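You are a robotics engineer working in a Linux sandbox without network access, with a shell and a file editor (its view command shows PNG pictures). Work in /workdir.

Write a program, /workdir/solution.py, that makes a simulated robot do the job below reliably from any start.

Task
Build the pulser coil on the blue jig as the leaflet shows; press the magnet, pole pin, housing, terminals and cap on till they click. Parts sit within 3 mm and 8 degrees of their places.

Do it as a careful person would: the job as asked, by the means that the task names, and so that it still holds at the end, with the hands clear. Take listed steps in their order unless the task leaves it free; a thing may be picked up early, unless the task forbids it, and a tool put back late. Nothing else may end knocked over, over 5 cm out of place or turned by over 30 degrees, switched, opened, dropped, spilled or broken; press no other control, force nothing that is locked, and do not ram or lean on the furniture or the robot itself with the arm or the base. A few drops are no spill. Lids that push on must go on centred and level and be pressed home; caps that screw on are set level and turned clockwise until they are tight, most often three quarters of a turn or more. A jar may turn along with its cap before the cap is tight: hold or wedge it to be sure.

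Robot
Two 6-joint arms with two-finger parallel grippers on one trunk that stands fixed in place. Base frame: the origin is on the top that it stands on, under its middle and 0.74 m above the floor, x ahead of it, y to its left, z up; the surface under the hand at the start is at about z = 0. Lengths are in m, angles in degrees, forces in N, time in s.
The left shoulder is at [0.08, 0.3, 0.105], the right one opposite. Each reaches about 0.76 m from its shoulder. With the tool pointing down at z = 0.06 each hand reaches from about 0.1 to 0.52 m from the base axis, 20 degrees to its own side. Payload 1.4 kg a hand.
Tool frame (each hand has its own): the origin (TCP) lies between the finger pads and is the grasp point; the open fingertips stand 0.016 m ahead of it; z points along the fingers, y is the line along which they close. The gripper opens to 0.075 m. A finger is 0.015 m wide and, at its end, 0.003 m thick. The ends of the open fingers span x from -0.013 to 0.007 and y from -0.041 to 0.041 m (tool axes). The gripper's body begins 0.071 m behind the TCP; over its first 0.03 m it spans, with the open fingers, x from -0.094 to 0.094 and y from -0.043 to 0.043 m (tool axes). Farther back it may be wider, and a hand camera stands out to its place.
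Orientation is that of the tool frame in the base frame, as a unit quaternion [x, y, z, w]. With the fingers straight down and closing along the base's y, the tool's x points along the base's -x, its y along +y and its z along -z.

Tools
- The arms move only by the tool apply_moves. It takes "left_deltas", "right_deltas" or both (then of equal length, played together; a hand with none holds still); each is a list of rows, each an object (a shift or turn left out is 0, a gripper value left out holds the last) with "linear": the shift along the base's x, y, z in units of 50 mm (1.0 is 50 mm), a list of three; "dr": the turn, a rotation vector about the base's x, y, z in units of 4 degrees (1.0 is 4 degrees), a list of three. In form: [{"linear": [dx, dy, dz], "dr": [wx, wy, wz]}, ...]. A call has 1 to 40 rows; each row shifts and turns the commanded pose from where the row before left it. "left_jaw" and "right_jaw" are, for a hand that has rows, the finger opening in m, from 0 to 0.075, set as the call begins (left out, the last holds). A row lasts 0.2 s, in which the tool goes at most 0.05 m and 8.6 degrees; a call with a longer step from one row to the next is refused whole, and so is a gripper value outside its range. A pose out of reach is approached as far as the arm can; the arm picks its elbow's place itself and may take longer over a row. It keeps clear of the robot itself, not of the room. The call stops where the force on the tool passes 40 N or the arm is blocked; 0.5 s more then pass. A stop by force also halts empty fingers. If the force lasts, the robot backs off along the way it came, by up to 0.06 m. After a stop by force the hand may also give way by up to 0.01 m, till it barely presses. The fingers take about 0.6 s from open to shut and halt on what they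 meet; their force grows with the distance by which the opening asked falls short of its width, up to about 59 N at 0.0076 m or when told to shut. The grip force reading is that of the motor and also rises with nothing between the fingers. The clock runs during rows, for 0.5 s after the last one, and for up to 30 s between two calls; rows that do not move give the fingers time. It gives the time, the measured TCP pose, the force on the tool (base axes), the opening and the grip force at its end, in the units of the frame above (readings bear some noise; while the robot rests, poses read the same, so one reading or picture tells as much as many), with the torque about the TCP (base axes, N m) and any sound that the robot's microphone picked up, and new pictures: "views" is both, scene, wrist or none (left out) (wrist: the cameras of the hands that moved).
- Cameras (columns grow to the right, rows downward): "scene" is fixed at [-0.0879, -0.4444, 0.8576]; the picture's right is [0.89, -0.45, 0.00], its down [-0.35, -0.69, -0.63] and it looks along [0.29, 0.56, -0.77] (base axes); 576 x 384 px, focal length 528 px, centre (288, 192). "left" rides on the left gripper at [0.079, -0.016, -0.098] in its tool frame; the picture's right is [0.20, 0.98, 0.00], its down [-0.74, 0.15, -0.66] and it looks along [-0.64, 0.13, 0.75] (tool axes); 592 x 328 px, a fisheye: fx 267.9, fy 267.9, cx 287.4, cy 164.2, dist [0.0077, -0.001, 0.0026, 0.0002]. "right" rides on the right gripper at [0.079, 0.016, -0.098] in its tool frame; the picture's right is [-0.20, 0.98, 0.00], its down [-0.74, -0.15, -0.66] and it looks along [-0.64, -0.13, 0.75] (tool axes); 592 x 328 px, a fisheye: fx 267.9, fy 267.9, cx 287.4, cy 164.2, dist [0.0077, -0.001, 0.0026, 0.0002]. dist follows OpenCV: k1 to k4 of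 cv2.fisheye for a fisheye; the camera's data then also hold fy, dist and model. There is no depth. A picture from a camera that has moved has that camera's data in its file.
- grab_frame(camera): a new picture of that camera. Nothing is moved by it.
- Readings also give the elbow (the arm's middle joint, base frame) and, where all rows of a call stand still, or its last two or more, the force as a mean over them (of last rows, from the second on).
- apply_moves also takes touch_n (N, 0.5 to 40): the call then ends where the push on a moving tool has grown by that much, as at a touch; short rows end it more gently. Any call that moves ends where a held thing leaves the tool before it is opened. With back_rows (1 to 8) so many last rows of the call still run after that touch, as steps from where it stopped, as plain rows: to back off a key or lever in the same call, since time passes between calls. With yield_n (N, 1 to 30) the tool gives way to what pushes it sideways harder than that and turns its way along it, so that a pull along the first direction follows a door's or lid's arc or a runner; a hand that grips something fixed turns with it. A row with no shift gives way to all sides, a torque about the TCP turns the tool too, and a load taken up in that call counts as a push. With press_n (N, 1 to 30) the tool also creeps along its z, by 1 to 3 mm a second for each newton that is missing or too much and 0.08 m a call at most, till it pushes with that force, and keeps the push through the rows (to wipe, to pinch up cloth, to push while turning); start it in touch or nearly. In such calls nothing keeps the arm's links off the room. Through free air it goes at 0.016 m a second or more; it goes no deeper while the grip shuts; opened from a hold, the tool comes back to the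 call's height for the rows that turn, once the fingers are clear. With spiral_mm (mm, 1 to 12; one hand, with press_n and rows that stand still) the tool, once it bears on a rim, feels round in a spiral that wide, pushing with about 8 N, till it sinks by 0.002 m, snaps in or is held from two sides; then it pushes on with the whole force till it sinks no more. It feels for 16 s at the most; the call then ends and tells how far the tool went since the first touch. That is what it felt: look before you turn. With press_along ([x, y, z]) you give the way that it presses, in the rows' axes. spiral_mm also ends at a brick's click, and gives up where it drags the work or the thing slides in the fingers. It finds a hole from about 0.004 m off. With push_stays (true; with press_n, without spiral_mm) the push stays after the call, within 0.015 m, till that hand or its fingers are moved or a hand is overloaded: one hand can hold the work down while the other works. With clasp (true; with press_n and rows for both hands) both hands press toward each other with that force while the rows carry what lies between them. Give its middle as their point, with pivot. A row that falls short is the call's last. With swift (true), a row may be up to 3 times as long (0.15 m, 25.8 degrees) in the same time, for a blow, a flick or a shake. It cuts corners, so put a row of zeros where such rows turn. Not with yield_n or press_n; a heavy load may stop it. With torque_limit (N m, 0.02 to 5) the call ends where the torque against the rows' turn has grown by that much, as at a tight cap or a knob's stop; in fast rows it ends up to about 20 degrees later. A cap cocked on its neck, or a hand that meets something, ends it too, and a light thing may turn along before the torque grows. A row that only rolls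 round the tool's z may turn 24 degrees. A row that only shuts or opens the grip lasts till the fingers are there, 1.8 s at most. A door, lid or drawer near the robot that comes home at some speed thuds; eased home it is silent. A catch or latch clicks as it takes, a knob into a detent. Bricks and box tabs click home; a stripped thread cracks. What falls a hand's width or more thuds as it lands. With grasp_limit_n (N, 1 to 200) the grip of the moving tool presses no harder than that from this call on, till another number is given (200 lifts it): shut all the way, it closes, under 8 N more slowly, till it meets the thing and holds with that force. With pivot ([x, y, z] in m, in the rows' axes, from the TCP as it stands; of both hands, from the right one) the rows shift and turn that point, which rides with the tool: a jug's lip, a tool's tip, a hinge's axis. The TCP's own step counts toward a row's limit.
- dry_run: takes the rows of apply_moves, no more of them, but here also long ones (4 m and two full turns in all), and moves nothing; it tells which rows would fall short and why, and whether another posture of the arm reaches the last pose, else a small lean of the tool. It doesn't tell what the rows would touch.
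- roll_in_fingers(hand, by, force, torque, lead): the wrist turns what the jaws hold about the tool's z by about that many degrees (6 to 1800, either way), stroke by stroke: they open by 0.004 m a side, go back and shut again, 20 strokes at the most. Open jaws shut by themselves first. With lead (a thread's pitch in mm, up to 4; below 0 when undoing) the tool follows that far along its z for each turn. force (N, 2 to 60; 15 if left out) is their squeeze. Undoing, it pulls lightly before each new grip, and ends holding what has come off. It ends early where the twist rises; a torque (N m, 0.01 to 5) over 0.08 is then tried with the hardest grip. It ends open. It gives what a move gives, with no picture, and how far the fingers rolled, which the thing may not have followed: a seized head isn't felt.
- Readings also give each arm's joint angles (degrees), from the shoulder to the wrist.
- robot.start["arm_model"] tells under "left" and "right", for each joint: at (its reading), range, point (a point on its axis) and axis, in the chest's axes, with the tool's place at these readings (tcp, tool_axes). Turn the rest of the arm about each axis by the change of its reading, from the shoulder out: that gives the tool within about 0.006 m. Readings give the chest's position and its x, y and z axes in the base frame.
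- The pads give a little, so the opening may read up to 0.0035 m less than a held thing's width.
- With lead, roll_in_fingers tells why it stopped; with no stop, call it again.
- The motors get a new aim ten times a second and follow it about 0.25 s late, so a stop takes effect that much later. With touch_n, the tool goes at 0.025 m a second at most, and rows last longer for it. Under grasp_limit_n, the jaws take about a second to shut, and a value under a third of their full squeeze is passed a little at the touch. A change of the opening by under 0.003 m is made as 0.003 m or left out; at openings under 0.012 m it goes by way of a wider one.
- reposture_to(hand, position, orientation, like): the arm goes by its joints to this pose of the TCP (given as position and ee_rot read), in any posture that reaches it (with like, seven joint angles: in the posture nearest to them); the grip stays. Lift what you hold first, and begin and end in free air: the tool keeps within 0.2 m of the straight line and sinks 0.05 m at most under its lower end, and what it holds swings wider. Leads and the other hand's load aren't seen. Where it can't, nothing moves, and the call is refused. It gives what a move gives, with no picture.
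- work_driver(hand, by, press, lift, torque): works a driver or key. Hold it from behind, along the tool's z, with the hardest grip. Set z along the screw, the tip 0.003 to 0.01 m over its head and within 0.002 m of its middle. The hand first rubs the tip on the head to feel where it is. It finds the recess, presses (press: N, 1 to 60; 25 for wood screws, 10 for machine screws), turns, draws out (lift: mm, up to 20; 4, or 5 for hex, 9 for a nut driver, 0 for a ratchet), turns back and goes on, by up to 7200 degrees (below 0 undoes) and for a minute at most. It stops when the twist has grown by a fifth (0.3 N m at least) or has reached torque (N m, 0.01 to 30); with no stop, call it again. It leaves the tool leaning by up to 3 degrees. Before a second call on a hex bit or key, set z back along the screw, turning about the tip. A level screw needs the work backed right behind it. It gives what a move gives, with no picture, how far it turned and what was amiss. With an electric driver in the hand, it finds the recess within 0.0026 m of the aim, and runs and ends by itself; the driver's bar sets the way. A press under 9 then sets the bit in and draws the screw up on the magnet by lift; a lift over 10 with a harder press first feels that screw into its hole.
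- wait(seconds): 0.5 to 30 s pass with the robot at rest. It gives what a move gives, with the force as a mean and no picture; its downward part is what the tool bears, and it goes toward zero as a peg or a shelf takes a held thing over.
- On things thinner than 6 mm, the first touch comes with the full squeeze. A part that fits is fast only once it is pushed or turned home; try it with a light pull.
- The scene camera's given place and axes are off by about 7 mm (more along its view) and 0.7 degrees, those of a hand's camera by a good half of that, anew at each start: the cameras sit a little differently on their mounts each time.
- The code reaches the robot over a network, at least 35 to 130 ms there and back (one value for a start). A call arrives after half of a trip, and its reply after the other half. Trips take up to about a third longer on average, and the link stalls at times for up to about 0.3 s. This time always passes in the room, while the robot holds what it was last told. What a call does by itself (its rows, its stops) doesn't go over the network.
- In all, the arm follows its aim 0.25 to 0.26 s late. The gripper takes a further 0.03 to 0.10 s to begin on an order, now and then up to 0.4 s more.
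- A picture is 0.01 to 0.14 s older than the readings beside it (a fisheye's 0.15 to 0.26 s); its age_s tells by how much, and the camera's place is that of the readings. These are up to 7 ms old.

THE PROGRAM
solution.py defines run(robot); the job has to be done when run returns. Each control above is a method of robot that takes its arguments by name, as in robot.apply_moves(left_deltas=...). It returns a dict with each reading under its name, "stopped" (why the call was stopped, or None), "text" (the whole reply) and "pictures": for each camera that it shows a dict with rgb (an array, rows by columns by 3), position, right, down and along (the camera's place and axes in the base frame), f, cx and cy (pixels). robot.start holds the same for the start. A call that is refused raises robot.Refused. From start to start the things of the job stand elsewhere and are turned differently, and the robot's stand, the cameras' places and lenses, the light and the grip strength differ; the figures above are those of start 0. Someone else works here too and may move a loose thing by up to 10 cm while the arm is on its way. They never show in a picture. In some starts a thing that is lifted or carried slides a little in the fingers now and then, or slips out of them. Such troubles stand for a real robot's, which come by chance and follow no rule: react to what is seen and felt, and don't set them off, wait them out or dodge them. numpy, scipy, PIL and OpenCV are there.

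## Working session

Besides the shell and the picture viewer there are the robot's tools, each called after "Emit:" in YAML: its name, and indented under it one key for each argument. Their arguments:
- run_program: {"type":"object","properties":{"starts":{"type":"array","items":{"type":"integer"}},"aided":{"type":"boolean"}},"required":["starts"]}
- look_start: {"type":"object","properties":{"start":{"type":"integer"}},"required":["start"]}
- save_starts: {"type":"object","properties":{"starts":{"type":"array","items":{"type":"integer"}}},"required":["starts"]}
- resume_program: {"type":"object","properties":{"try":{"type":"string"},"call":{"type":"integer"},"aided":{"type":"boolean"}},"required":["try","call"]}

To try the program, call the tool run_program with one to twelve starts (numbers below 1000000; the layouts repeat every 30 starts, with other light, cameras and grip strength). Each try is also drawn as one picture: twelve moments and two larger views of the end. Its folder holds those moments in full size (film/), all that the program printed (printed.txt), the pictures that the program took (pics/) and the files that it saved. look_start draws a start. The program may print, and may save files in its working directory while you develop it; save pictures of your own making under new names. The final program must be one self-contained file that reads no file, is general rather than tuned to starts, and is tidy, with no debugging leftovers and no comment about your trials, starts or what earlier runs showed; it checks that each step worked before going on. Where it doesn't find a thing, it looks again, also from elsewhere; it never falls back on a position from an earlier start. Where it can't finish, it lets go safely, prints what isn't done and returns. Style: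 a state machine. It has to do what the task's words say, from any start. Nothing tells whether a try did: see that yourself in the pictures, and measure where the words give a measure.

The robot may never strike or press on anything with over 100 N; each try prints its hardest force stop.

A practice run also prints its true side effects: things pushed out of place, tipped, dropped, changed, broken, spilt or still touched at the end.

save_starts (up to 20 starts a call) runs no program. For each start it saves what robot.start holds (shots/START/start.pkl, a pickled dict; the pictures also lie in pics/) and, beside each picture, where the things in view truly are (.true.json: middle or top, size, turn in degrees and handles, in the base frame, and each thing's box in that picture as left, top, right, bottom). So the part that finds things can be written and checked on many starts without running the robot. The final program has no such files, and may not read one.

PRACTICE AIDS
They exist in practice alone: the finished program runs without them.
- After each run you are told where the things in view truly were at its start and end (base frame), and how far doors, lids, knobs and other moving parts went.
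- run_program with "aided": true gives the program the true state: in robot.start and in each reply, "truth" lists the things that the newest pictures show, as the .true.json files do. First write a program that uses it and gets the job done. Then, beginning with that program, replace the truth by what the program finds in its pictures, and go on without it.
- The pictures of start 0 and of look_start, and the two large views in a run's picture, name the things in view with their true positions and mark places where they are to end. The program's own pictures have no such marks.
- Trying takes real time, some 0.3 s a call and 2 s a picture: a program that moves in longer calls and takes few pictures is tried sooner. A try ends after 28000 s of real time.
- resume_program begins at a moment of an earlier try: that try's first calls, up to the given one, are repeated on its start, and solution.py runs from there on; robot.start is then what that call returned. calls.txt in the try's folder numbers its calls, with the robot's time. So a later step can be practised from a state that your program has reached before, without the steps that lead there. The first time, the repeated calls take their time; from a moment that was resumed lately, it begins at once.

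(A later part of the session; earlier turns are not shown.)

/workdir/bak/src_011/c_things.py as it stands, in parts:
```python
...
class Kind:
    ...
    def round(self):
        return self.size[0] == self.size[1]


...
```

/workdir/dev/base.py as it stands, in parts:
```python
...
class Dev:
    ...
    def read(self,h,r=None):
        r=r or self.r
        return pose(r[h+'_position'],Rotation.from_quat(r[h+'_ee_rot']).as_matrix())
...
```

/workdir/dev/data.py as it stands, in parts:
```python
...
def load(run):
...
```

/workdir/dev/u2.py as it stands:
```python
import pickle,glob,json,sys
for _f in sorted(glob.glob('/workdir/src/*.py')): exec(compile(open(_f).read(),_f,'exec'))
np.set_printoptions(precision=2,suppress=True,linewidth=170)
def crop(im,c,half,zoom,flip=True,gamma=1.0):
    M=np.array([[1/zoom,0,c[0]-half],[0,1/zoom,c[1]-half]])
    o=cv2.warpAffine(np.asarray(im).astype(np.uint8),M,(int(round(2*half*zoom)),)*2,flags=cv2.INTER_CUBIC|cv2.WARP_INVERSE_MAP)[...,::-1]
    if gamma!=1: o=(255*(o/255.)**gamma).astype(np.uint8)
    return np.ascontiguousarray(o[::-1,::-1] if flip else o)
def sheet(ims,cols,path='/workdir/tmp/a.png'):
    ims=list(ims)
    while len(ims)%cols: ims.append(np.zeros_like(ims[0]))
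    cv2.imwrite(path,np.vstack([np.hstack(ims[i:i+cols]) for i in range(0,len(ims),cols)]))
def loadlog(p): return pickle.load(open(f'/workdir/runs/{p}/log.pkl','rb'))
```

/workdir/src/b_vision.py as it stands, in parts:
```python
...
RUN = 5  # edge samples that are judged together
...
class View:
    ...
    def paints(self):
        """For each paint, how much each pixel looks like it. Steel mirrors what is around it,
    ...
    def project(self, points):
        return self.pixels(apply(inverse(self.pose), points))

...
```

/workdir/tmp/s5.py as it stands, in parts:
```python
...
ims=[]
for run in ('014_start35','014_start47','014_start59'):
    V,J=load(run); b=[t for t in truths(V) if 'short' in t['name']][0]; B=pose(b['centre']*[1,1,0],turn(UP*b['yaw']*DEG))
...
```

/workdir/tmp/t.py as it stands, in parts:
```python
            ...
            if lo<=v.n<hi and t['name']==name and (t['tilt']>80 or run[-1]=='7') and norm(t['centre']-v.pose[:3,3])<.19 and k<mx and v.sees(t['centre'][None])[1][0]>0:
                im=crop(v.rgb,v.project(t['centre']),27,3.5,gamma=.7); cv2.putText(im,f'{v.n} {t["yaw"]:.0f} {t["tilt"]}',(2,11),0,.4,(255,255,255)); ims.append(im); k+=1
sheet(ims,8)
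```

View /workdir/tmp/a.png

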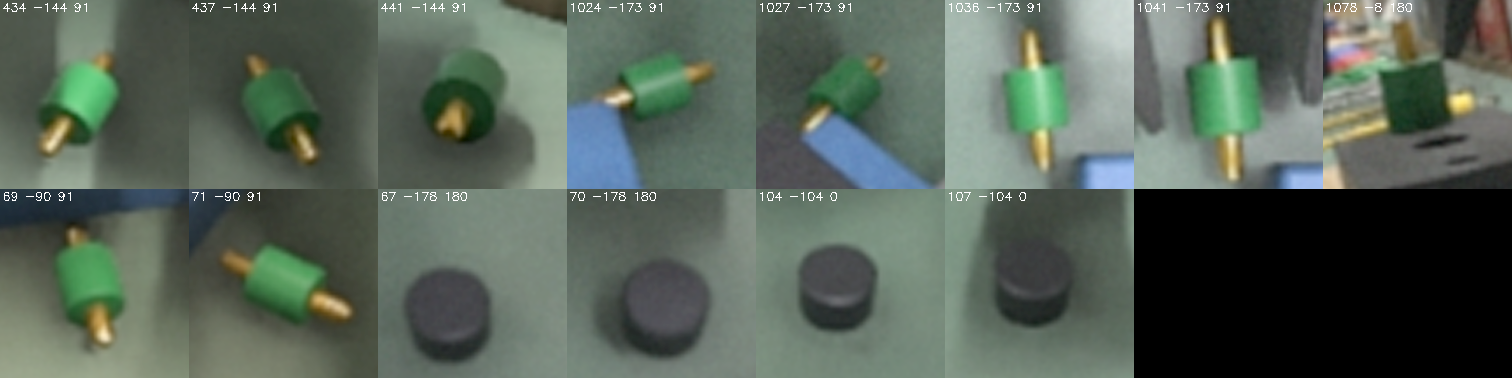

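```bash
cd /workdir
for s in 2 14; do dev/r 015_start$s 0 700 | grep -B8 -A0 "isn't in sight" | grep 'lead hou\|lead pole\|setback\|== INSP' | tail -7 | cut -c1-110;  dev/r 015_start$s 0 700 | grep 'lead hou' | cut -c1-70; done
```

```text
[399] == INSPECT pole pin
[408] == INSPECT pole pin
[417] == INSPECT pole pin
[417] !!! setback it isn't in sight
[565] == INSPECT housing
[572] == INSPECT housing
[572] !!! setback it isn't in sight
[63] lead housing 0.18 [-129. 22. 15.] t0
[466] lead housing 0.19 [-130. 15. 15.] t0
[610] lead housing 0.21 [-131. 15. 15.] t0
[616] lead housing 0.22 [-129. 14. 15.] t0
[287] == INSPECT housing
[293] lead housing -0.04 [-97. 44. 15.] t0
[293] == INSPECT housing
[293] !!! setback it isn't in sight
[63] lead housing 0.18 [70. 71. 14.] t90 h-113
[266] lead housing 0.09 [70. 68. 14.] t90 h-114
[293] lead housing -0.04 [-97. 44. 15.] t0
[302] lead housing -0.04 [-97. 43. 14.] t90 h-65
[339] lead housing 0.24 [-222. -5. 15.] t0
```

```bash
cd /workdir && dev/r 015_start14 266 293 'lead [tcb]' 130 | tail -9; dev/d 015_start2 110 | awk -F'[][]' '$2>=565 && $2<=572' | grep -v 'see b'; python3 - <<'E'
exec(open('/workdir/dev/data.py').read())
ims=[]
for run,lo,hi in (('015_start14',288,294),('015_start2',566,573)):
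    V,J=load(run)
    for v in V:
        if lo<=v.n<hi: ims.append(cv2.resize(np.uint8(v.rgb[::-1,::-1,::-1]),(380,210),interpolation=3)); print(v.n,[((t['centre']-J[:3,3]*[1,1,0])*1e3,t['tilt']) for t in v.truth if 'hous' in t['name']])
sheet(ims,4)
E
```

```text
[279] grip 29.70 42.6 
[279] == SET_DOWN housing
[284] floor True tips [5.8 6.4] [0. 0.4 4.5] 7.50
[287] == INSPECT housing
[293] lead housing -0.04 [-97. 44. 15.] t0
[293] == INSPECT housing
[293] !!! setback it isn't in sight
[293] == RECOVER housing
[293] == INSPECT housing
[565] l see jig ok sc 0.72 sh 0.86 su 2 [-1.2 -0.1 -0.4 0.5 0.2 -0.] 
[565] == INSPECT housing cpu 248
[569] r see jig ok sc 0.87 sh 0.69 su 2 [0.6 2.3 1.8 0.4 0.1 -0.] 
[572] r see jig ok sc 0.89 sh 0.91 su 2 [0. 2.4 0.1 0.5 0.1 0.1] 
[572] == INSPECT housing cpu 254
[572] !!! setback it isn't in sight
[572] == RECOVER housing cpu 254
[572] == SURVEY housing cpu 254
290 [(array([-95.,  39.,  15.]), 90)]
293 [(array([-95.,  39.,  15.]), 90)]
569 [(array([-128.,   14.,   15.]), 0)]
572 [(array([-128.,   14.,   15.]), 0)]
```

View /workdir/tmp/a.png

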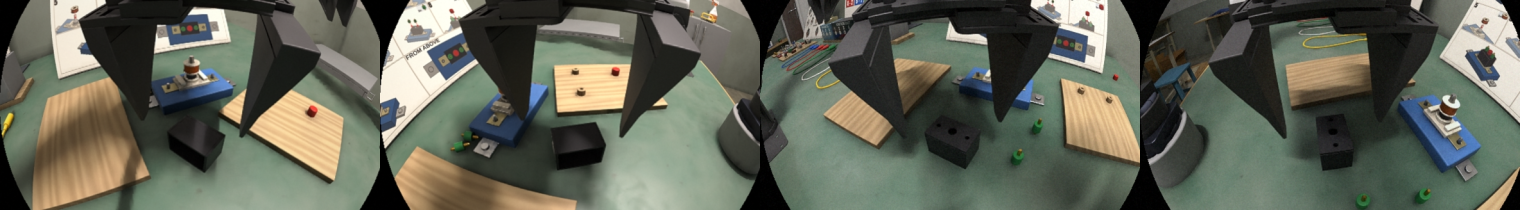

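```bash
cd /workdir && cat > tmp/h.py <<'E'
exec(open('/workdir/dev/data.py').read())
ims=[]
for run,ns in (('015_start14',(263,266,290,293,336,339)),('014_start35',None),('015_start2',(569,572))):
    V,J=load(run)
    for v in V:
        if (v.n in ns if ns else v.kind=='housing' and v.state=='INSPECT'):
            for t in v.truth:
                if 'hous' in t['name']:
                    c=v.project(t['centre']); im=crop(v.rgb,c,55,1.7,gamma=.45); cv2.putText(im,f'{v.n} {t["yaw"]:.0f} {t["tilt"]}',(2,11),0,.4,(255,255,255)); ims.append(im)
                    x,y=c.astype(int); w=np.s_[y-8:y+8,x-8:x+8]; print(run,v.n,v.rgb[w].mean((0,1)),'black',v.paints['black'][w].mean().round(2),'grey',v.paints['grey'][w].mean().round(2))
sheet(ims,5)
E
python3 tmp/h.py
```

```text
015_start14 263 [59.04 55.17 55.51] black 0.0 grey 1.0
015_start14 266 [33.87 31.81 30.23] black 0.94 grey 1.0
015_start14 290 [57.29 53.74 54.18] black 0.01 grey 1.0
015_start14 293 [53.27 50.08 50.  ] black 0.0 grey 1.0
015_start14 336 [38.6  37.1  34.62] black 0.28 grey 0.65
015_start14 339 [48.25 45.54 43.39] black 0.1 grey 0.82
014_start35 45 [22.34 22.21 20.83] black 0.35 grey 1.0
014_start35 47 [15.62 15.64 14.21] black 0.77 grey 1.0
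015_start2 569 [36.54 36.34 36.44] black 0.05 grey 0.98
015_start2 572 [33.48 33.05 35.13] black 0.16 grey 0.93
```

```bash
cd /workdir && wc -l src/* dev/* && ls
```

```text
   156 src/a_geometry.py
   319 src/b_vision.py
   109 src/c_things.py
   110 src/d_belief.py
   201 src/e_arm.py
   142 src/f_cell.py
   238 src/g_find.py
   138 src/h_plan.py
   410 src/i_job.py
    10 dev/aid.py
    90 dev/base.py
    11 dev/build.py
    34 dev/cam.py
     2 dev/d
    19 dev/data.py
    28 dev/e1.py
    21 dev/e2.py
    92 dev/e3.py
    23 dev/fake.py
   182 dev/fit.py
   126 dev/hooks.py
    66 dev/pe.py
     3 dev/r
     4 dev/replay.py
    23 dev/show.py
    14 dev/slides
     4 dev/sub.py
    12 dev/tr
    13 dev/u2.py
    13 dev/ut.py
    13 dev/x.py
  2626 total
bak
dev
pics
runs
shots
solution.py
src
start0
tmp
```

```bash
cd /workdir && cat src/a_geometry.py src/b_vision.py
```

```text
"""Build the pulser coil on the blue jig.

The leaflet's order is: bracket, magnet, pole pin, bobbin, housing, two terminals, cap.
Every thing is known by its shape. The edges of these shapes are fitted to the pictures, and
one Kalman filter turns the fits into the true places of the hands, the jig and the parts.
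A state machine (class Job, at the end) takes each part from the bench to its seat.
"""
from contextlib import suppress
from copy import copy
from dataclasses import dataclass, replace
from enum import Enum, auto
from functools import cached_property, lru_cache
from itertools import islice, product

import cv2
import numpy as np
from scipy.linalg import block_diag
from scipy.spatial import ConvexHull
from scipy.spatial.transform import Rotation

MM = 0.001
DEG = np.pi / 180
AHEAD, ACROSS, UP = np.eye(3)


# ------------------------------------------------------------------------------- geometry

def unit(v):
    return v / np.maximum(np.linalg.norm(v, axis=-1, keepdims=True), 1e-12)


def norm(v):
    return np.linalg.norm(v, axis=-1)


def turn(vector):
    return cv2.Rodrigues(np.array(vector, float))[0]


def turn_vector(matrix):
    return Rotation.from_matrix(matrix).as_rotvec()


def turn_between(a, b):
    """The least turn that takes direction a to direction b, as a rotation vector."""
    axis = np.cross(a, b)
    return unit(axis) * np.arctan2(norm(axis), np.dot(a, b))


def bearing(v):
    return np.arctan2(v[1], v[0])


def towards(angle):
    return np.array([np.cos(angle), np.sin(angle), 0])


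def wrapped(angle):
    return (angle + np.pi) % (2 * np.pi) - np.pi


def tilt_of(a):
    return np.arccos(np.clip(a[2, 2], -1, 1))


def pose(position=(0, 0, 0), rotation=np.eye(3)):
    out = np.eye(4)
    out[:3, :3], out[:3, 3] = rotation, position
    return out


def inverse(a):
    return pose(-a[:3, :3].T @ a[:3, 3], a[:3, :3].T)


def apply(a, points):
    return np.asarray(points) @ a[:3, :3].T + a[:3, 3]


def gap(a, b):
    """The shift and the turn (six numbers) that take pose a to pose b."""
    return np.concatenate([b[:3, 3] - a[:3, 3], turn_vector(b[:3, :3] @ a[:3, :3].T)])


def shifted(a, step):
    """Pose a after a shift (three numbers) or a shift and a turn about its origin (six)."""
    rotation = a[:3, :3] if len(step) == 3 else turn(step[3:]) @ a[:3, :3]
    return pose(a[:3, 3] + step[:3], rotation)


def hand_pose(position, heading, lean=0.0):
    """Fingers down, the camera facing along heading, the fingertips leaning that way by lean."""
    return pose(position, turn(UP * heading) @ turn(ACROSS * (np.pi - lean)))


def spread(shift_mm, turn_deg):
    """Standard deviations of a pose; each argument is one number or three."""
    return np.r_[np.broadcast_to(shift_mm, 3) * MM, np.broadcast_to(turn_deg, 3) * DEG]


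class Chain:
    """The kinematics of one arm."""

    MOVING = [0, 1, 3, 4, 5, 6]

    def __init__(self, model, chest):
        at, limits, points, axes = (np.array(model[key], float)[self.MOVING]
                                    for key in ("at", "range", "point", "axis"))
        self.rest, self.limits = at * DEG, limits * DEG
        self.points, self.axes = points + chest, unit(axes)
        self.foot = self.points[0] * [1, 1, 0]
        self.tool = pose(np.add(model["tcp"], chest),
                         turn(turn_vector(np.transpose(model["tool_axes"]))))

    def links(self, joints):
        frames = [np.eye(4)]
        for point, axis, angle in zip(self.points, self.axes, joints - self.rest):
            rotation = turn(axis * angle)
            frames.append(frames[-1] @ pose(point - rotation @ point, rotation))
        return np.array(frames[1:])

    def forward(self, joints):
        return self.links(joints)[-1] @ self.tool

    def motion(self, joints):
        """The tool's pose and, a row for each joint, how that joint shifts and turns it."""
        frames = self.links(joints)
        tool = frames[-1] @ self.tool
        axes = np.einsum("nij,nj->ni", frames[:, :3, :3], self.axes)
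        points = np.einsum("nij,nj->ni", frames[:, :3, :3], self.points) + frames[:, :3, 3]
        return tool, np.hstack([np.cross(axes, tool[:3, 3] - points), axes])

    def solve(self, goal, seed=None):
        """Joint angles for a tool pose, regardless of the joints' ranges; None if out of reach."""
        if seed is None:
            out = bearing(goal[:3, 3] - self.foot)
            roll = wrapped(bearing(goal[:3, 1]) - out - np.pi / 2)
            seed = [out * np.sign(self.axes[0, 2]), *self.rest[1:5], roll * np.sign(self.axes[5, 2])]
        joints = np.array(seed, float)
        for _ in range(16):
            tool, rates = self.motion(joints)
            error = gap(tool, goal)
            if np.abs(error).max() < 1e-6:
                return joints
            step = np.linalg.solve(rates @ rates.T + 1e-6 * np.eye(6), rates @ error)
            joints += step * min(1, 0.5 / np.abs(step).max())
        return None

    def room(self, joints):
        """How far the joints are from their nearest end; below zero if beyond it."""
        if joints is None:
            return -1.0
        return min((joints - self.limits[:, 0]).min(), (self.limits[:, 1] - joints).min(),
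                   (joints[2] - 25 * DEG) / 3)


# --------------------------------------------------------------------- pictures and shapes

RUN = 5  # edge samples that are judged together

# Hues, as log(red / green) and log(blue / green) less those of the bench, and how much they vary.
HUES = {"bench": (0, 0, 0.14), "wood": (0.35, -0.14, 0.13), "blue": (-0.21, 0.55, 0.28),
        "red": (1.35, 0.03, 0.5), "green": (-0.64, -0.43, 0.38), "grey": (0.2, 0.12, 0.15)}


class View:
    """One picture, with its lens and the camera's pose."""

    def __init__(self, picture):
        self.rgb = np.asarray(picture["rgb"], np.float32)
        self.focal = np.array([picture["f"], picture.get("fy", picture["f"])])
        self.centre = np.array([picture["cx"], picture["cy"]]) - 0.5
        self.fisheye = np.r_[picture["dist"][::-1], 1] if picture.get("model") == "fisheye" else None
        axes = np.transpose([picture["right"], picture["down"], picture["along"]])
        self.pose = pose(picture["position"], turn(turn_vector(axes)))
        self.blockers = []

    def in_blue(self):
        """The same view with only the blueness of each pixel, which shading hardly changes."""
        logs, view = np.log(self.rgb + 8), copy(self)
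        view.rgb = np.clip(logs[..., 2] - logs[..., :2].mean(-1), 0, 0.5) * 200
        view.slopes, view.soft_slopes = image_slopes(view.rgb, 0.8), image_slopes(view.rgb, 1.8)
        return view

    @cached_property
    def evened(self):
        """The same view with its shadows lifted, so that faint edges show in them."""
        view = copy(self)
        view.rgb = 150 * np.log(self.rgb + 25)
        view.slopes, view.soft_slopes = image_slopes(view.rgb, 0.6), image_slopes(view.rgb, 1.2)
        return view

    @cached_property
    def paints(self):
        """For each paint, how much each pixel looks like it. Steel mirrors what is around it,
        so it shows only by edges that run in all directions."""
        red, green, blue = cv2.split(np.log(cv2.GaussianBlur(self.rgb, (0, 0), 0.8) + 6))
        hue, light = np.dstack([red - green, blue - green]), (red + green + blue) / 3
        near = hue[:len(hue) // 2:4, ::4].reshape(-1, 2)
        usual = (-0.17, -0.16)
        hue -= np.median([usual, *near[norm(near - usual) < 0.16]], axis=0)
        paints = {name: 1 / (1 + (norm(hue - np.float32((a, b))) / far) ** 6) for name, (a, b, far) in HUES.items()}
        around = cv2.medianBlur(np.uint8(light[::4, ::4] * 40), 27)
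        lighter = light - cv2.resize(around, light.shape[::-1]) / np.float32(40)
        paints["white"] = paints["grey"] * np.clip(lighter / 0.3, 0, 1)
        paints["black"] = paints["grey"] ** 0.5 * np.clip(-lighter / 0.3 - 0.4, 0, 1)
        dx, dy = self.evened.slopes
        xx, xy, yy = (cv2.GaussianBlur((a * b).sum(-1), (0, 0), 3) for a, b in ((dx, dx), (dx, dy), (dy, dy)))
        least = np.maximum(0.47 * (xx + yy) - np.hypot((xx - yy) / 2, xy), 0)
        paints["steel"] = least / (least + 40)
        return paints

    @cached_property
    def slopes(self):
        return image_slopes(self.rgb, 0.6)

    @cached_property
    def soft_slopes(self):
        return image_slopes(self.rgb, 1.2)

    def pixels(self, local):
        """Pixels of points in the camera's frame."""
        if self.fisheye is None:
            return local[..., :2] / local[..., 2:] * self.focal + self.centre
        off = np.maximum(norm(local[..., :2])[..., None], 1e-9)
        angle = np.arctan2(off, local[..., 2:])
        radius = angle * np.polyval(self.fisheye, angle ** 2)
        return local[..., :2] / off * radius * self.focal + self.centre

    def project(self, points):
        return self.pixels(apply(inverse(self.pose), points))

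    def shows(self, pixels):
        inside = ((pixels > 3) & (pixels < np.array(self.rgb.shape[1::-1]) - 4)).all(-1)
        return inside & (self.fisheye is None or norm(pixels - self.centre) < 1.04 * self.focal[0])

    def sees(self, points):
        """The pixels of points in the room, and how well each is seen: 0 if not at all."""
        local = apply(inverse(self.pose), points)
        pixels = self.pixels(local)
        seen = self.shows(pixels)
        for shape, where, _ in self.blockers:
            back = inverse(where)
            seen[seen] = ~shape.hides(back[:3, 3], apply(back, local[seen]), 4 * MM)
        return pixels.astype(np.float32), seen * (0.25 / np.maximum(norm(local), 0.18)) ** 3

    def rays(self, pixels):
        flat = (np.asarray(pixels, float) - self.centre) / self.focal
        off = np.maximum(norm(flat)[..., None], 1e-9)
        angle = np.arctan(off)
        if self.fisheye is not None:
            for _ in range(4):
                angle = off / np.polyval(self.fisheye, angle ** 2)
        return np.concatenate([flat / off * np.sin(angle), np.cos(angle)], -1) @ self.pose[:3, :3].T

    def on_level(self, pixels, height):
        """Where the rays of these pixels meet a level plane."""
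        rays = self.rays(pixels)
        return self.pose[:3, 3] + rays * (height - self.pose[2, 3]) / np.minimum(rays[..., 2:], -0.01)


def image_slopes(image, blur):
    smooth = cv2.GaussianBlur(image, (0, 0), blur)
    return [cv2.Sobel(smooth, -1, dx, 1 - dx, ksize=1) / 2 for dx in (1, 0)]


class Shape:
    """A rigid thing: convex solids and the edges that a camera can see of it. Sizes are in mm,
    heights count from its foot, and its origin lies at half its height."""

    def __init__(self, height=0.0, pitch=2.5):
        self.height, self.pitch = height * MM, pitch
        self.solids, self.corners = [], np.zeros((0, 3))
        self.points = self.steps = self.outward = np.zeros((0, RUN, 3))
        self.radius = np.zeros((0, RUN, 1))
        self.creased = np.zeros(0, bool)

    def _metres(self, corners):
        return np.asarray(corners, float) * MM - UP * self.height / 2

    def _wire(self, corners, radius, outward, creased=True):
        def runs(a):
            return ((a[1:] + a[:-1]) / 2).reshape(-1, RUN, a.shape[1])
        corners = self._metres(corners)
        count = len(corners) // RUN
        self.points = np.r_[self.points, runs(corners)]
        self.steps = np.r_[self.steps, np.diff(corners, axis=0).reshape(-1, RUN, 3)]
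        self.outward = np.r_[self.outward, unit(runs(np.broadcast_to(outward, corners.shape)))]
        self.radius = np.r_[self.radius, runs(np.linspace(*np.broadcast_to(radius, 2), len(corners))[:, None] * MM)]
        self.creased = np.r_[self.creased, np.full(count, creased)]
        return self

    def line(self, a, b, radius=0.0, outward=(0, 0, 0), creased=True):
        count = max(1, round(norm(np.subtract(b, a)) / self.pitch))
        return self._wire(np.linspace(a, b, count * RUN + 1), radius, outward, creased)

    def circle(self, width, z, x=0.0, bevel=0.0, facing=1):
        angle = np.linspace(0, 2 * np.pi, max(6, round(np.pi * width / self.pitch)) * RUN + 1)
        out = np.c_[np.cos(angle), np.sin(angle), 0 * angle]
        return self._wire(out * (width / 2 - bevel) + [x, 0, z - facing * bevel], bevel, out + facing * UP)

    def solid(self, corners):
        self.corners = np.r_[self.corners, self._metres(corners)]
        planes = ConvexHull(self._metres(corners)).equations
        planes = planes[np.unique(planes.round(6), axis=0, return_index=True)[1]]
        self.solids.append(planes + [0, 0, 0, 0.03 * MM])
        return self

    def block(self, length, width, low, high, x=0.0, bevel=0.0, creased=True):
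        signs = np.array(list(product((-1, 1), repeat=3)))
        middle, half = np.array([x, 0, (low + high) / 2]), np.array([length, width, high - low]) / 2
        for p, q in product(signs, signs):
            if (q - p).sum() == 2 and (q >= p).all():
                self.line(middle + p * (half - bevel), middle + q * (half - bevel), bevel, p + q, creased)
        return self.solid(middle + signs * (half - 0.3 * bevel))

    def drum(self, width, low, high, bevel=0.0):
        """A cylinder or, with two widths, a cone."""
        widths = np.broadcast_to(width, 2)
        self.circle(widths[0], low, 0, bevel, -1).circle(widths[1], high, 0, bevel)
        for side in (-1, 1):
            self.line((0, 0, low + bevel), (0, 0, high - bevel), side * widths / 2)
        return self.solid([towards(a) * (w / 2 - 0.3 * bevel) + UP * z for a in np.arange(16) * np.pi / 8
                           for w, z in zip(widths, (low + 0.3 * bevel, high - 0.3 * bevel))])

    def contour(self, eye):
        """The edges as seen from eye, and which of them can show at all. A rounded edge shows
        where the line of sight grazes it, or else as a crease."""
        side = unit(np.cross(self.steps, self.points - eye))
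        lean = (side * self.outward).sum(-1, keepdims=True)
        crease = (np.abs(lean) < 0.707) & self.outward.any(-1, keepdims=True)
        way = np.where(crease, self.outward, np.where(lean < 0, -side, side))
        return self.points + way * self.radius, self.creased[:, None] | ~crease[..., 0]

    def distance(self, points, margin=0.0, upward=1.0):
        """About how far these points lie outside of it; a gap above it counts upward times."""
        return np.min([((points @ planes[:, :3].T + planes[:, 3] - margin)
                        * np.where(planes[:, 2] > 0.99, upward, 1)).max(-1) for planes in self.solids], axis=0)

    def lowest(self, place):
        return apply(place, self.corners)[:, 2].min()

    def hides(self, eye, points, margin=0.0):
        hidden = np.zeros(points.shape[:-1], bool)
        for planes in self.solids:
            rate = (points - eye) @ planes[:, :3].T + 1e-12
            cross = (margin - planes[:, :3] @ eye - planes[:, 3]) / rate
            enter = np.where(rate < 0, cross, 0).max(-1)
            hidden |= enter < np.where(rate > 0, cross, 1).min(-1, initial=1)
        return hidden


class Outline:
    """The visible edges of a shape at a place in a camera's frame."""

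    def __init__(self, view, shape, place, blockers):
        eye = inverse(place)[:3, 3]
        points, seen = shape.contour(eye)
        seen &= ~shape.hides(eye, points)
        whole = seen.all(1).sum()
        local = apply(place, points)
        for other, where, margin in blockers:
            back = inverse(where)
            seen[seen] = ~other.hides(back[:3, 3], apply(back, local[seen]), margin)
        at = view.pixels(local)
        keep = (seen & view.shows(at)).all(1)
        self.view, self.points, self.at = view, points[keep], at[keep]
        self.share = keep.sum() / whole
        along = view.pixels(apply(place, self.points + shape.steps[keep] / 100)) - self.at
        self.length = norm(along).sum(1) * 100
        self.normal = unit(along[..., ::-1] * [1, -1]).astype(np.float32)

    def contrast(self, slopes, offsets, method):
        """The colour step across each run of edge samples, at each offset."""
        spots = (self.at[:, :, None] + offsets).astype(np.float32)
        flat = spots.reshape(-1, spots.shape[2], 2)
        total = sum(np.einsum("grsc,gr->gsc",
                              cv2.remap(image, flat, None, method).reshape(*spots.shape[:3], -1),
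                              self.normal[..., k]) for k, image in enumerate(slopes))
        return np.sqrt(np.einsum("gsc,gsc->gs", total, total)) / RUN

    def nearest_edges(self, reach):
        """For each run: how many pixels away the picture has an edge, and how strong it is."""
        far = np.ceil(reach * 2.5 + 0.5)
        steps = np.arange(-far, far + 0.1, 0.5)
        power = self.contrast(self.view.slopes, self.normal[:, :, None] * steps[:, None], cv2.INTER_CUBIC)
        a, b, c = power[:, :-2], power[:, 1:-1], power[:, 2:]
        merit = ((b >= a) & (b > c)) * np.sqrt(b) * np.exp(-0.5 * (steps[1:-1] / reach) ** 2)
        best = np.arange(len(merit)), merit.argmax(1)
        a, b, c, found = a[best], b[best], c[best], merit[best] > 0
        offset = steps[1:-1][best[1]] + 0.25 * (a - c) / np.minimum(a - 2 * b + c, -1e-6)
        return offset * found, b * found

    def rates(self, place, ways):
        """By how many pixels each run moves across itself for each way of moving the shape."""
        moved = np.array([apply(shifted(place, way * 1e-4), self.points) for way in ways])
        return ((self.view.pixels(moved) - self.at) * self.normal).sum(-1).mean(-1).T * 1e4

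    def sweep(self, shifts):
        """How well the outline lies on edges when it is slid over the picture."""
        power = self.contrast(self.view.soft_slopes, shifts, cv2.INTER_LINEAR)
        return self.length @ (power / (power + 6)) / self.length.sum()


@dataclass
class Match:
    """A shape fitted to a picture."""

    place: np.ndarray
    certainty: np.ndarray  # information matrix, in units of the expected spread
    score: float  # share of the visible outline that lies on edges
    share: float  # share of the outline that is visible
    surprise: float  # squared distance from the expected place, in standard deviations

    @property
    def merit(self):
        return self.score - 0.002 * self.surprise


def refine(view, shape, expected, ways, start, blockers, reaches=(2, 1.4, 1, 0.8, 0.8)):
    """Pull a shape's outline onto the nearest edges. The rows of ways span its expected spread."""
    place = start
    for reach in reaches:
        outline = Outline(view, shape, place, blockers)
        if len(outline.at) < 5:
            return None
        offset, power = outline.nearest_edges(reach)
        rates = outline.rates(place, ways)
        off = np.linalg.solve(ways.T, gap(expected, place))
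        crisp = power ** 2 / (power ** 2 + 25)
        step = np.zeros(6)
        for scale in (1.0, 0.8, 0.7):
            agree = crisp / (1 + ((offset - rates @ step) / (scale * reach)) ** 2) ** 1.5
            weight = agree * np.minimum(outline.length / 6, 1.5) / 0.35 ** 2
            certainty = rates.T @ (rates * weight[:, None])
            step = np.linalg.solve(certainty + np.eye(6), rates.T @ (weight * offset) - off)
        place = shifted(place, step @ ways)
    score = outline.length @ agree / outline.length.sum()
    return Match(place, certainty, score, outline.share, ((off + step) ** 2).sum())


def match(view, shape, expected, ways, blockers):
    """Find a shape near where it is expected: slide some likely outlines over the picture and
    refine the best of them. None if it isn't in view."""
    outline = Outline(view, shape, expected, blockers)
    if len(outline.at) < 5:
        return None
    middle = outline.points.mean((0, 1))
    spot = view.pixels(apply(expected, middle))
    slide = np.array([view.pixels(apply(shifted(expected, way * 1e-4), middle)) - spot for way in ways]) * 1e4
    undo = np.linalg.pinv(slide)
    reach = np.clip(3 * norm(slide.T).max(), 3, 50)
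    steps = np.linspace(-reach, reach, 2 * int(min(reach, 8 + reach / 3)) + 1)
    shifts = np.array(list(product(steps, steps)))
    shifts = shifts[norm(shifts) <= reach]

    # The other ways change the outline's form; those that matter are tried in steps.
    reform = np.eye(6) - slide @ undo
    _, sizes, mixes = np.linalg.svd(outline.rates(expected, reform @ ways), full_matrices=False)
    counts = np.minimum(sizes[:3] / np.sqrt(len(outline.at)), (3, 1, 1)).astype(int)
    starts = []
    for amounts in product(*(np.arange(-n, n + 1) * 2 / (n + 0.5) for n in counts)):
        mix = np.array(amounts) @ mixes[:3] @ reform
        outline = Outline(view, shape, shifted(expected, mix @ ways), blockers)
        if len(outline.at) >= 5:
            offs = mix + shifts @ undo
            scores = outline.sweep(shifts) - 0.002 * (offs ** 2).sum(1)
            starts.append((scores.max(), shifted(expected, offs[scores.argmax()] @ ways)))
    starts = [start for _, start in sorted(starts, key=lambda s: -s[0])[:3]]
    reaches = (3, 2.4) * (len(starts) > 1) + (1.8, 1.4, 1, 0.8, 0.8)
    found = [refine(view, shape, expected, ways, start, blockers, reaches) for start in starts]
    found.append(refine(view, shape, expected, ways, expected, blockers))
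    return max(filter(None, found), key=lambda m: m.merit, default=None)
```

```bash
cd /workdir && cat src/c_things.py src/d_belief.py
```

```text
# ------------------------------------------------------------------------------ the things

JIG_TOP = 16 * MM
BOARD_TOP = 9 * MM
FINGERTIP = np.array([[6.3, 0, 15.8], [-6.9, 0, 15.2]]) * MM  # its two corners, in tool axes


def jig_shape():
    """The blue block, its two pins and the strap that bolts it down."""
    shape = Shape(pitch=4).block(104.4, 64.4, -16, 0, bevel=1.5, creased=False)
    for end in (-1, 1):
        shape.solid(list(product((end * 32, end * 36), (-2, 2), (0, 9))))
        shape.solid(list(product((end * 59, end * 68), (-4.5, 4.5), (-13, -9))))
    return shape.solid(list(product((-75, 75), (-13, 13), (-16, -13))))


def board_shape(length, sockets=()):
    shape = Shape(pitch=6).block(length, 130, -9, 0)
    for y in sockets:
        shape.solid([towards(a) * 6.5 + (50, y, z) for a in np.arange(8) * np.pi / 4 for z in (0, 9)])
    return shape


def bracket_shape():
    shape = Shape(12).block(82, 17.5, 0, 2).block(45.1, 29.1, 2, 7, bevel=0.6)
    shape.drum(20.5, 7, 12).circle(15, 12)
    for end in (-1, 1):
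        shape.circle(6.2, 2, end * 34.1).block(7, 23.4, 6.4, 12, end * 16.2, bevel=0.6)
    return shape


def housing_shape():
    shape = Shape(30.4).block(45, 29, 0, 30.4).circle(8.1, 30.4)
    for end in (-1, 1):
        shape.circle(4.1, 30.4, end * 15.5)
        shape.line((-21, end * 13, 0), (21, end * 13, 0)).line((end * 21, -13, 0), (end * 21, 13, 0))
    return shape


@lru_cache(maxsize=32)
def finger_shape(opening):
    """Both fingers in tool axes, at an opening in mm."""
    shape = Shape(pitch=4)
    for side in (-1, 1):
        def corners(*points):
            return [(x, side * (opening / 2 - 0.1 + out), z) for x, out, z in points]
        edge = corners((-41, 1.65, -25), (-6.9, 0, 14.2), (6.3, 0, 15), (6.3, 2.9, 15),
                       (6.5, 7.6, -12.1), (6.5, 17.6, -36))
        for a, b in zip(edge, edge[1:]):
            shape.line(a, b)
        shape.solid(edge[:5] + corners((6.5, 0, -25), (-30, 7, -12)))
        shape.solid(corners((6.5, 0, -12.1), (6.5, 7.6, -12.1), (-29, 1.7, -12.1), (-29, 7, -12.1),
                            (6.5, 2, -62), (6.5, 28, -62), (-72, 3.5, -62), (-72, 20, -62)))
    return shape.solid(list(product((-94, 7), (-66, 66), (-100, -58))))


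@dataclass(eq=False)
class Kind:
    """A kind of part. Lengths are given in mm and kept in m."""

    name: str
    shape: Shape
    paint: str
    size: tuple  # length and width where the fingers hold it
    bare: float  # how much of it stays below the fingertips
    seat: float  # height of its foot above the jig, once it is home
    travel: float  # how far it slides from the rim of its seat until it is home
    tipped: tuple = (90,)  # the other ways it can lie, as turns about its x in degrees
    clicks: bool = True

    def __post_init__(self):
        self.size = np.broadcast_to(self.size, 2) * MM
        self.bare, self.seat, self.travel = self.bare * MM, self.seat * MM, self.travel * MM
        self.height, self.round = self.shape.height, self.size[0] == self.size[1]
        self.radius = norm(self.shape.corners).max()
        self.guided = self.travel > 4 * MM  # whether it can be felt to sink into its seat

    @cached_property
    def rests(self):
        """All the ways it can lie on a level surface."""
        rests = []
        for tilt in (0, *self.tipped):
            span = 2 * np.pi if tilt % 180 else np.pi * (not self.round)
            headings = np.linspace(0, span, int(span * self.radius / (5 * MM)) + 1, endpoint=False)
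            rests += [turn(UP * heading) @ turn(AHEAD * tilt * DEG) for heading in headings]
        return rests


JIG = jig_shape()
BOARDS = board_shape(200), board_shape(160, sockets=(-30, 30))
BRACKET = Kind("bracket", bracket_shape(), "white",
               size=(45, 29), bare=2.3, seat=0, travel=9, tipped=(180,), clicks=False)
MAGNET = Kind("magnet", Shape(10).drum(14, 0, 10, bevel=0.6), "black", size=14, bare=5.8, seat=7, travel=5)
PIN = Kind("pole pin", Shape(25).drum(14, 0, 3).drum(6.9, 3, 23).drum((6.9, 5.1), 23, 25), "steel",
           size=7, bare=9, seat=17, travel=0, tipped=(100,))
BOBBIN = Kind("bobbin", Shape(13).drum(22, 0, 0.8).drum(19.2, 0.8, 12.2).drum(22, 12.2, 13).circle(7.5, 13), "white",
              size=22, bare=1.5, seat=20, travel=22, clicks=False)
HOUSING = Kind("housing", housing_shape(), "black", size=(45, 29), bare=15, seat=7, travel=26, tipped=(90, 180))
TERMINAL = Kind("terminal", Shape(25).drum(11, 7, 18, bevel=0.5).drum((1.9, 3.6), 0, 3).drum(3.6, 3, 8)
                .drum(3.2, 17, 25, bevel=0.4), "green", size=11, bare=9.5, seat=30.4, travel=7)
CAP = Kind("cap", Shape(12).drum(14, 0, 12, bevel=0.5).circle(7.4, 0), "red",
           size=14, bare=4, seat=39, travel=3, tipped=(90, 180))

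# The leaflet's steps: a kind of part, and where it goes along the jig.
STEPS = [(BRACKET, 0), (MAGNET, 0), (PIN, 0), (BOBBIN, 0), (HOUSING, 0),
         (TERMINAL, 15.5 * MM), (TERMINAL, -15.5 * MM), (CAP, 0)]
PLAINEST_FIRST = [CAP, TERMINAL, BRACKET, HOUSING, BOBBIN, MAGNET, PIN]


# ------------------------------------------------------------------- where things truly are

class Belief:
    """A Kalman filter over named groups of six small unknowns."""

    def __init__(self):
        self.slots, self.scales = {}, {}
        self.mean, self.cov = np.zeros(0), np.zeros((0, 0))

    def __getitem__(self, key):
        return self.mean[self.slots[key]]

    def state(self):
        return self.mean.copy(), self.cov.copy()

    def restore(self, state):
        self.mean, self.cov = (each.copy() for each in state)

    def reset(self, key, scale):
        if key not in self.slots:
            self.slots[key] = np.arange(6) + len(self.mean)
            self.mean, self.cov = np.r_[self.mean, np.zeros(6)], block_diag(self.cov, np.zeros((6, 6)))
        self.scales[key] = scale
        self.fade(key, 0.0)

    def fade(self, key, keep):
        """Forget part of what is known of a group."""
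        slot, keep = self.slots[key], np.broadcast_to(keep, 6)
        self.mean[slot] *= keep
        self.cov[slot] *= keep[:, None]
        self.cov[:, slot] *= keep
        self.loosen(key, self.scales[key] * np.sqrt(1 - keep ** 2))

    def loosen(self, key, scale):
        self.cov[self.slots[key], self.slots[key]] += scale ** 2

    def rates(self, where, keys):
        """How the pose where() changes with the unknowns of these groups."""
        now, rates = where(), np.zeros((6, len(self.mean)))
        for index in np.concatenate([self.slots[key] for key in set(keys)]):
            self.mean[index] += 1e-6
            rates[:, index] = gap(now, where()) * 1e6
            self.mean[index] -= 1e-6
        return rates

    def correct(self, rates, before, after, change):
        """Take in that a quantity with these rates went from covariance before to after."""
        gain = np.linalg.solve(before, rates @ self.cov).T
        self.mean += gain @ change
        self.cov -= gain @ (before - after) @ gain.T
        self.cov = (self.cov + self.cov.T) / 2

    def measure(self, rates, error, scale):
        before = rates @ self.cov @ rates.T + np.diag(np.square(scale))
        self.correct(rates, before, 0 * before, error)


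class Thing:
    """Something whose pose is known more or less, in the room or on a carrier."""

    def __init__(self, belief, place, scale, shape=None, carrier=None, kind=None):
        self.belief, self.shape, self.kind = belief, shape, kind
        self.put(place, scale, carrier)

    def put(self, place, scale, carrier=None):
        self.place, self.carrier = place, carrier
        self.belief.reset(self, scale)

    @property
    def keys(self):
        return [self] + (self.carrier.keys if self.carrier else [])

    def local(self):
        return shifted(self.place, self.belief[self])

    def pose(self):
        return self.carrier.pose() @ self.local() if self.carrier else self.local()

    @property
    def position(self):
        return self.pose()[:3, 3]

    def distance(self, points, *options):
        return self.shape.distance(apply(inverse(self.pose()), points), *options)

    def find(self, camera, view, others, least):
        """Look for it in a camera's picture and, if that share of its outline shows, learn from it."""
        def where():
            return inverse(camera.pose()) @ self.pose()

        expected = where()
        rates = self.belief.rates(where, camera.keys + self.keys)
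        ray, size = expected[:3, 3], np.ptp(self.shape.points, axis=(0, 1)).max()
        blur = norm(ray) / view.focal[0] * 0.15
        depth = (2.5 if size > 0.04 else 14) * blur / size  # a small thing's size in a picture is deceptive
        noise = block_diag(np.eye(3) * blur ** 2 + np.outer(ray, ray) * depth ** 2,
                           np.eye(3) * (4 * blur / size) ** 2)
        before = rates @ self.belief.cov @ rates.T + noise
        ways = np.linalg.cholesky(before).T
        back, line = inverse(camera.pose()), np.linspace(camera.position, self.position, 20)
        blockers = [(other.shape, back @ other.pose(), 0.6 * MM if other.carrier and other.carrier is camera.carrier else -0.3 * MM)
                    for other in others if other is not self and other.distance(line).min() < 0.7 * size]
        found = match(view, self.shape, expected, ways, blockers + view.blockers)
        if not found or found.score < least or found.surprise > 60:
            return None
        after = ways.T @ np.linalg.solve(found.certainty + np.eye(6), ways)
        self.belief.correct(rates, before, after, gap(expected, found.place))
        return found
```

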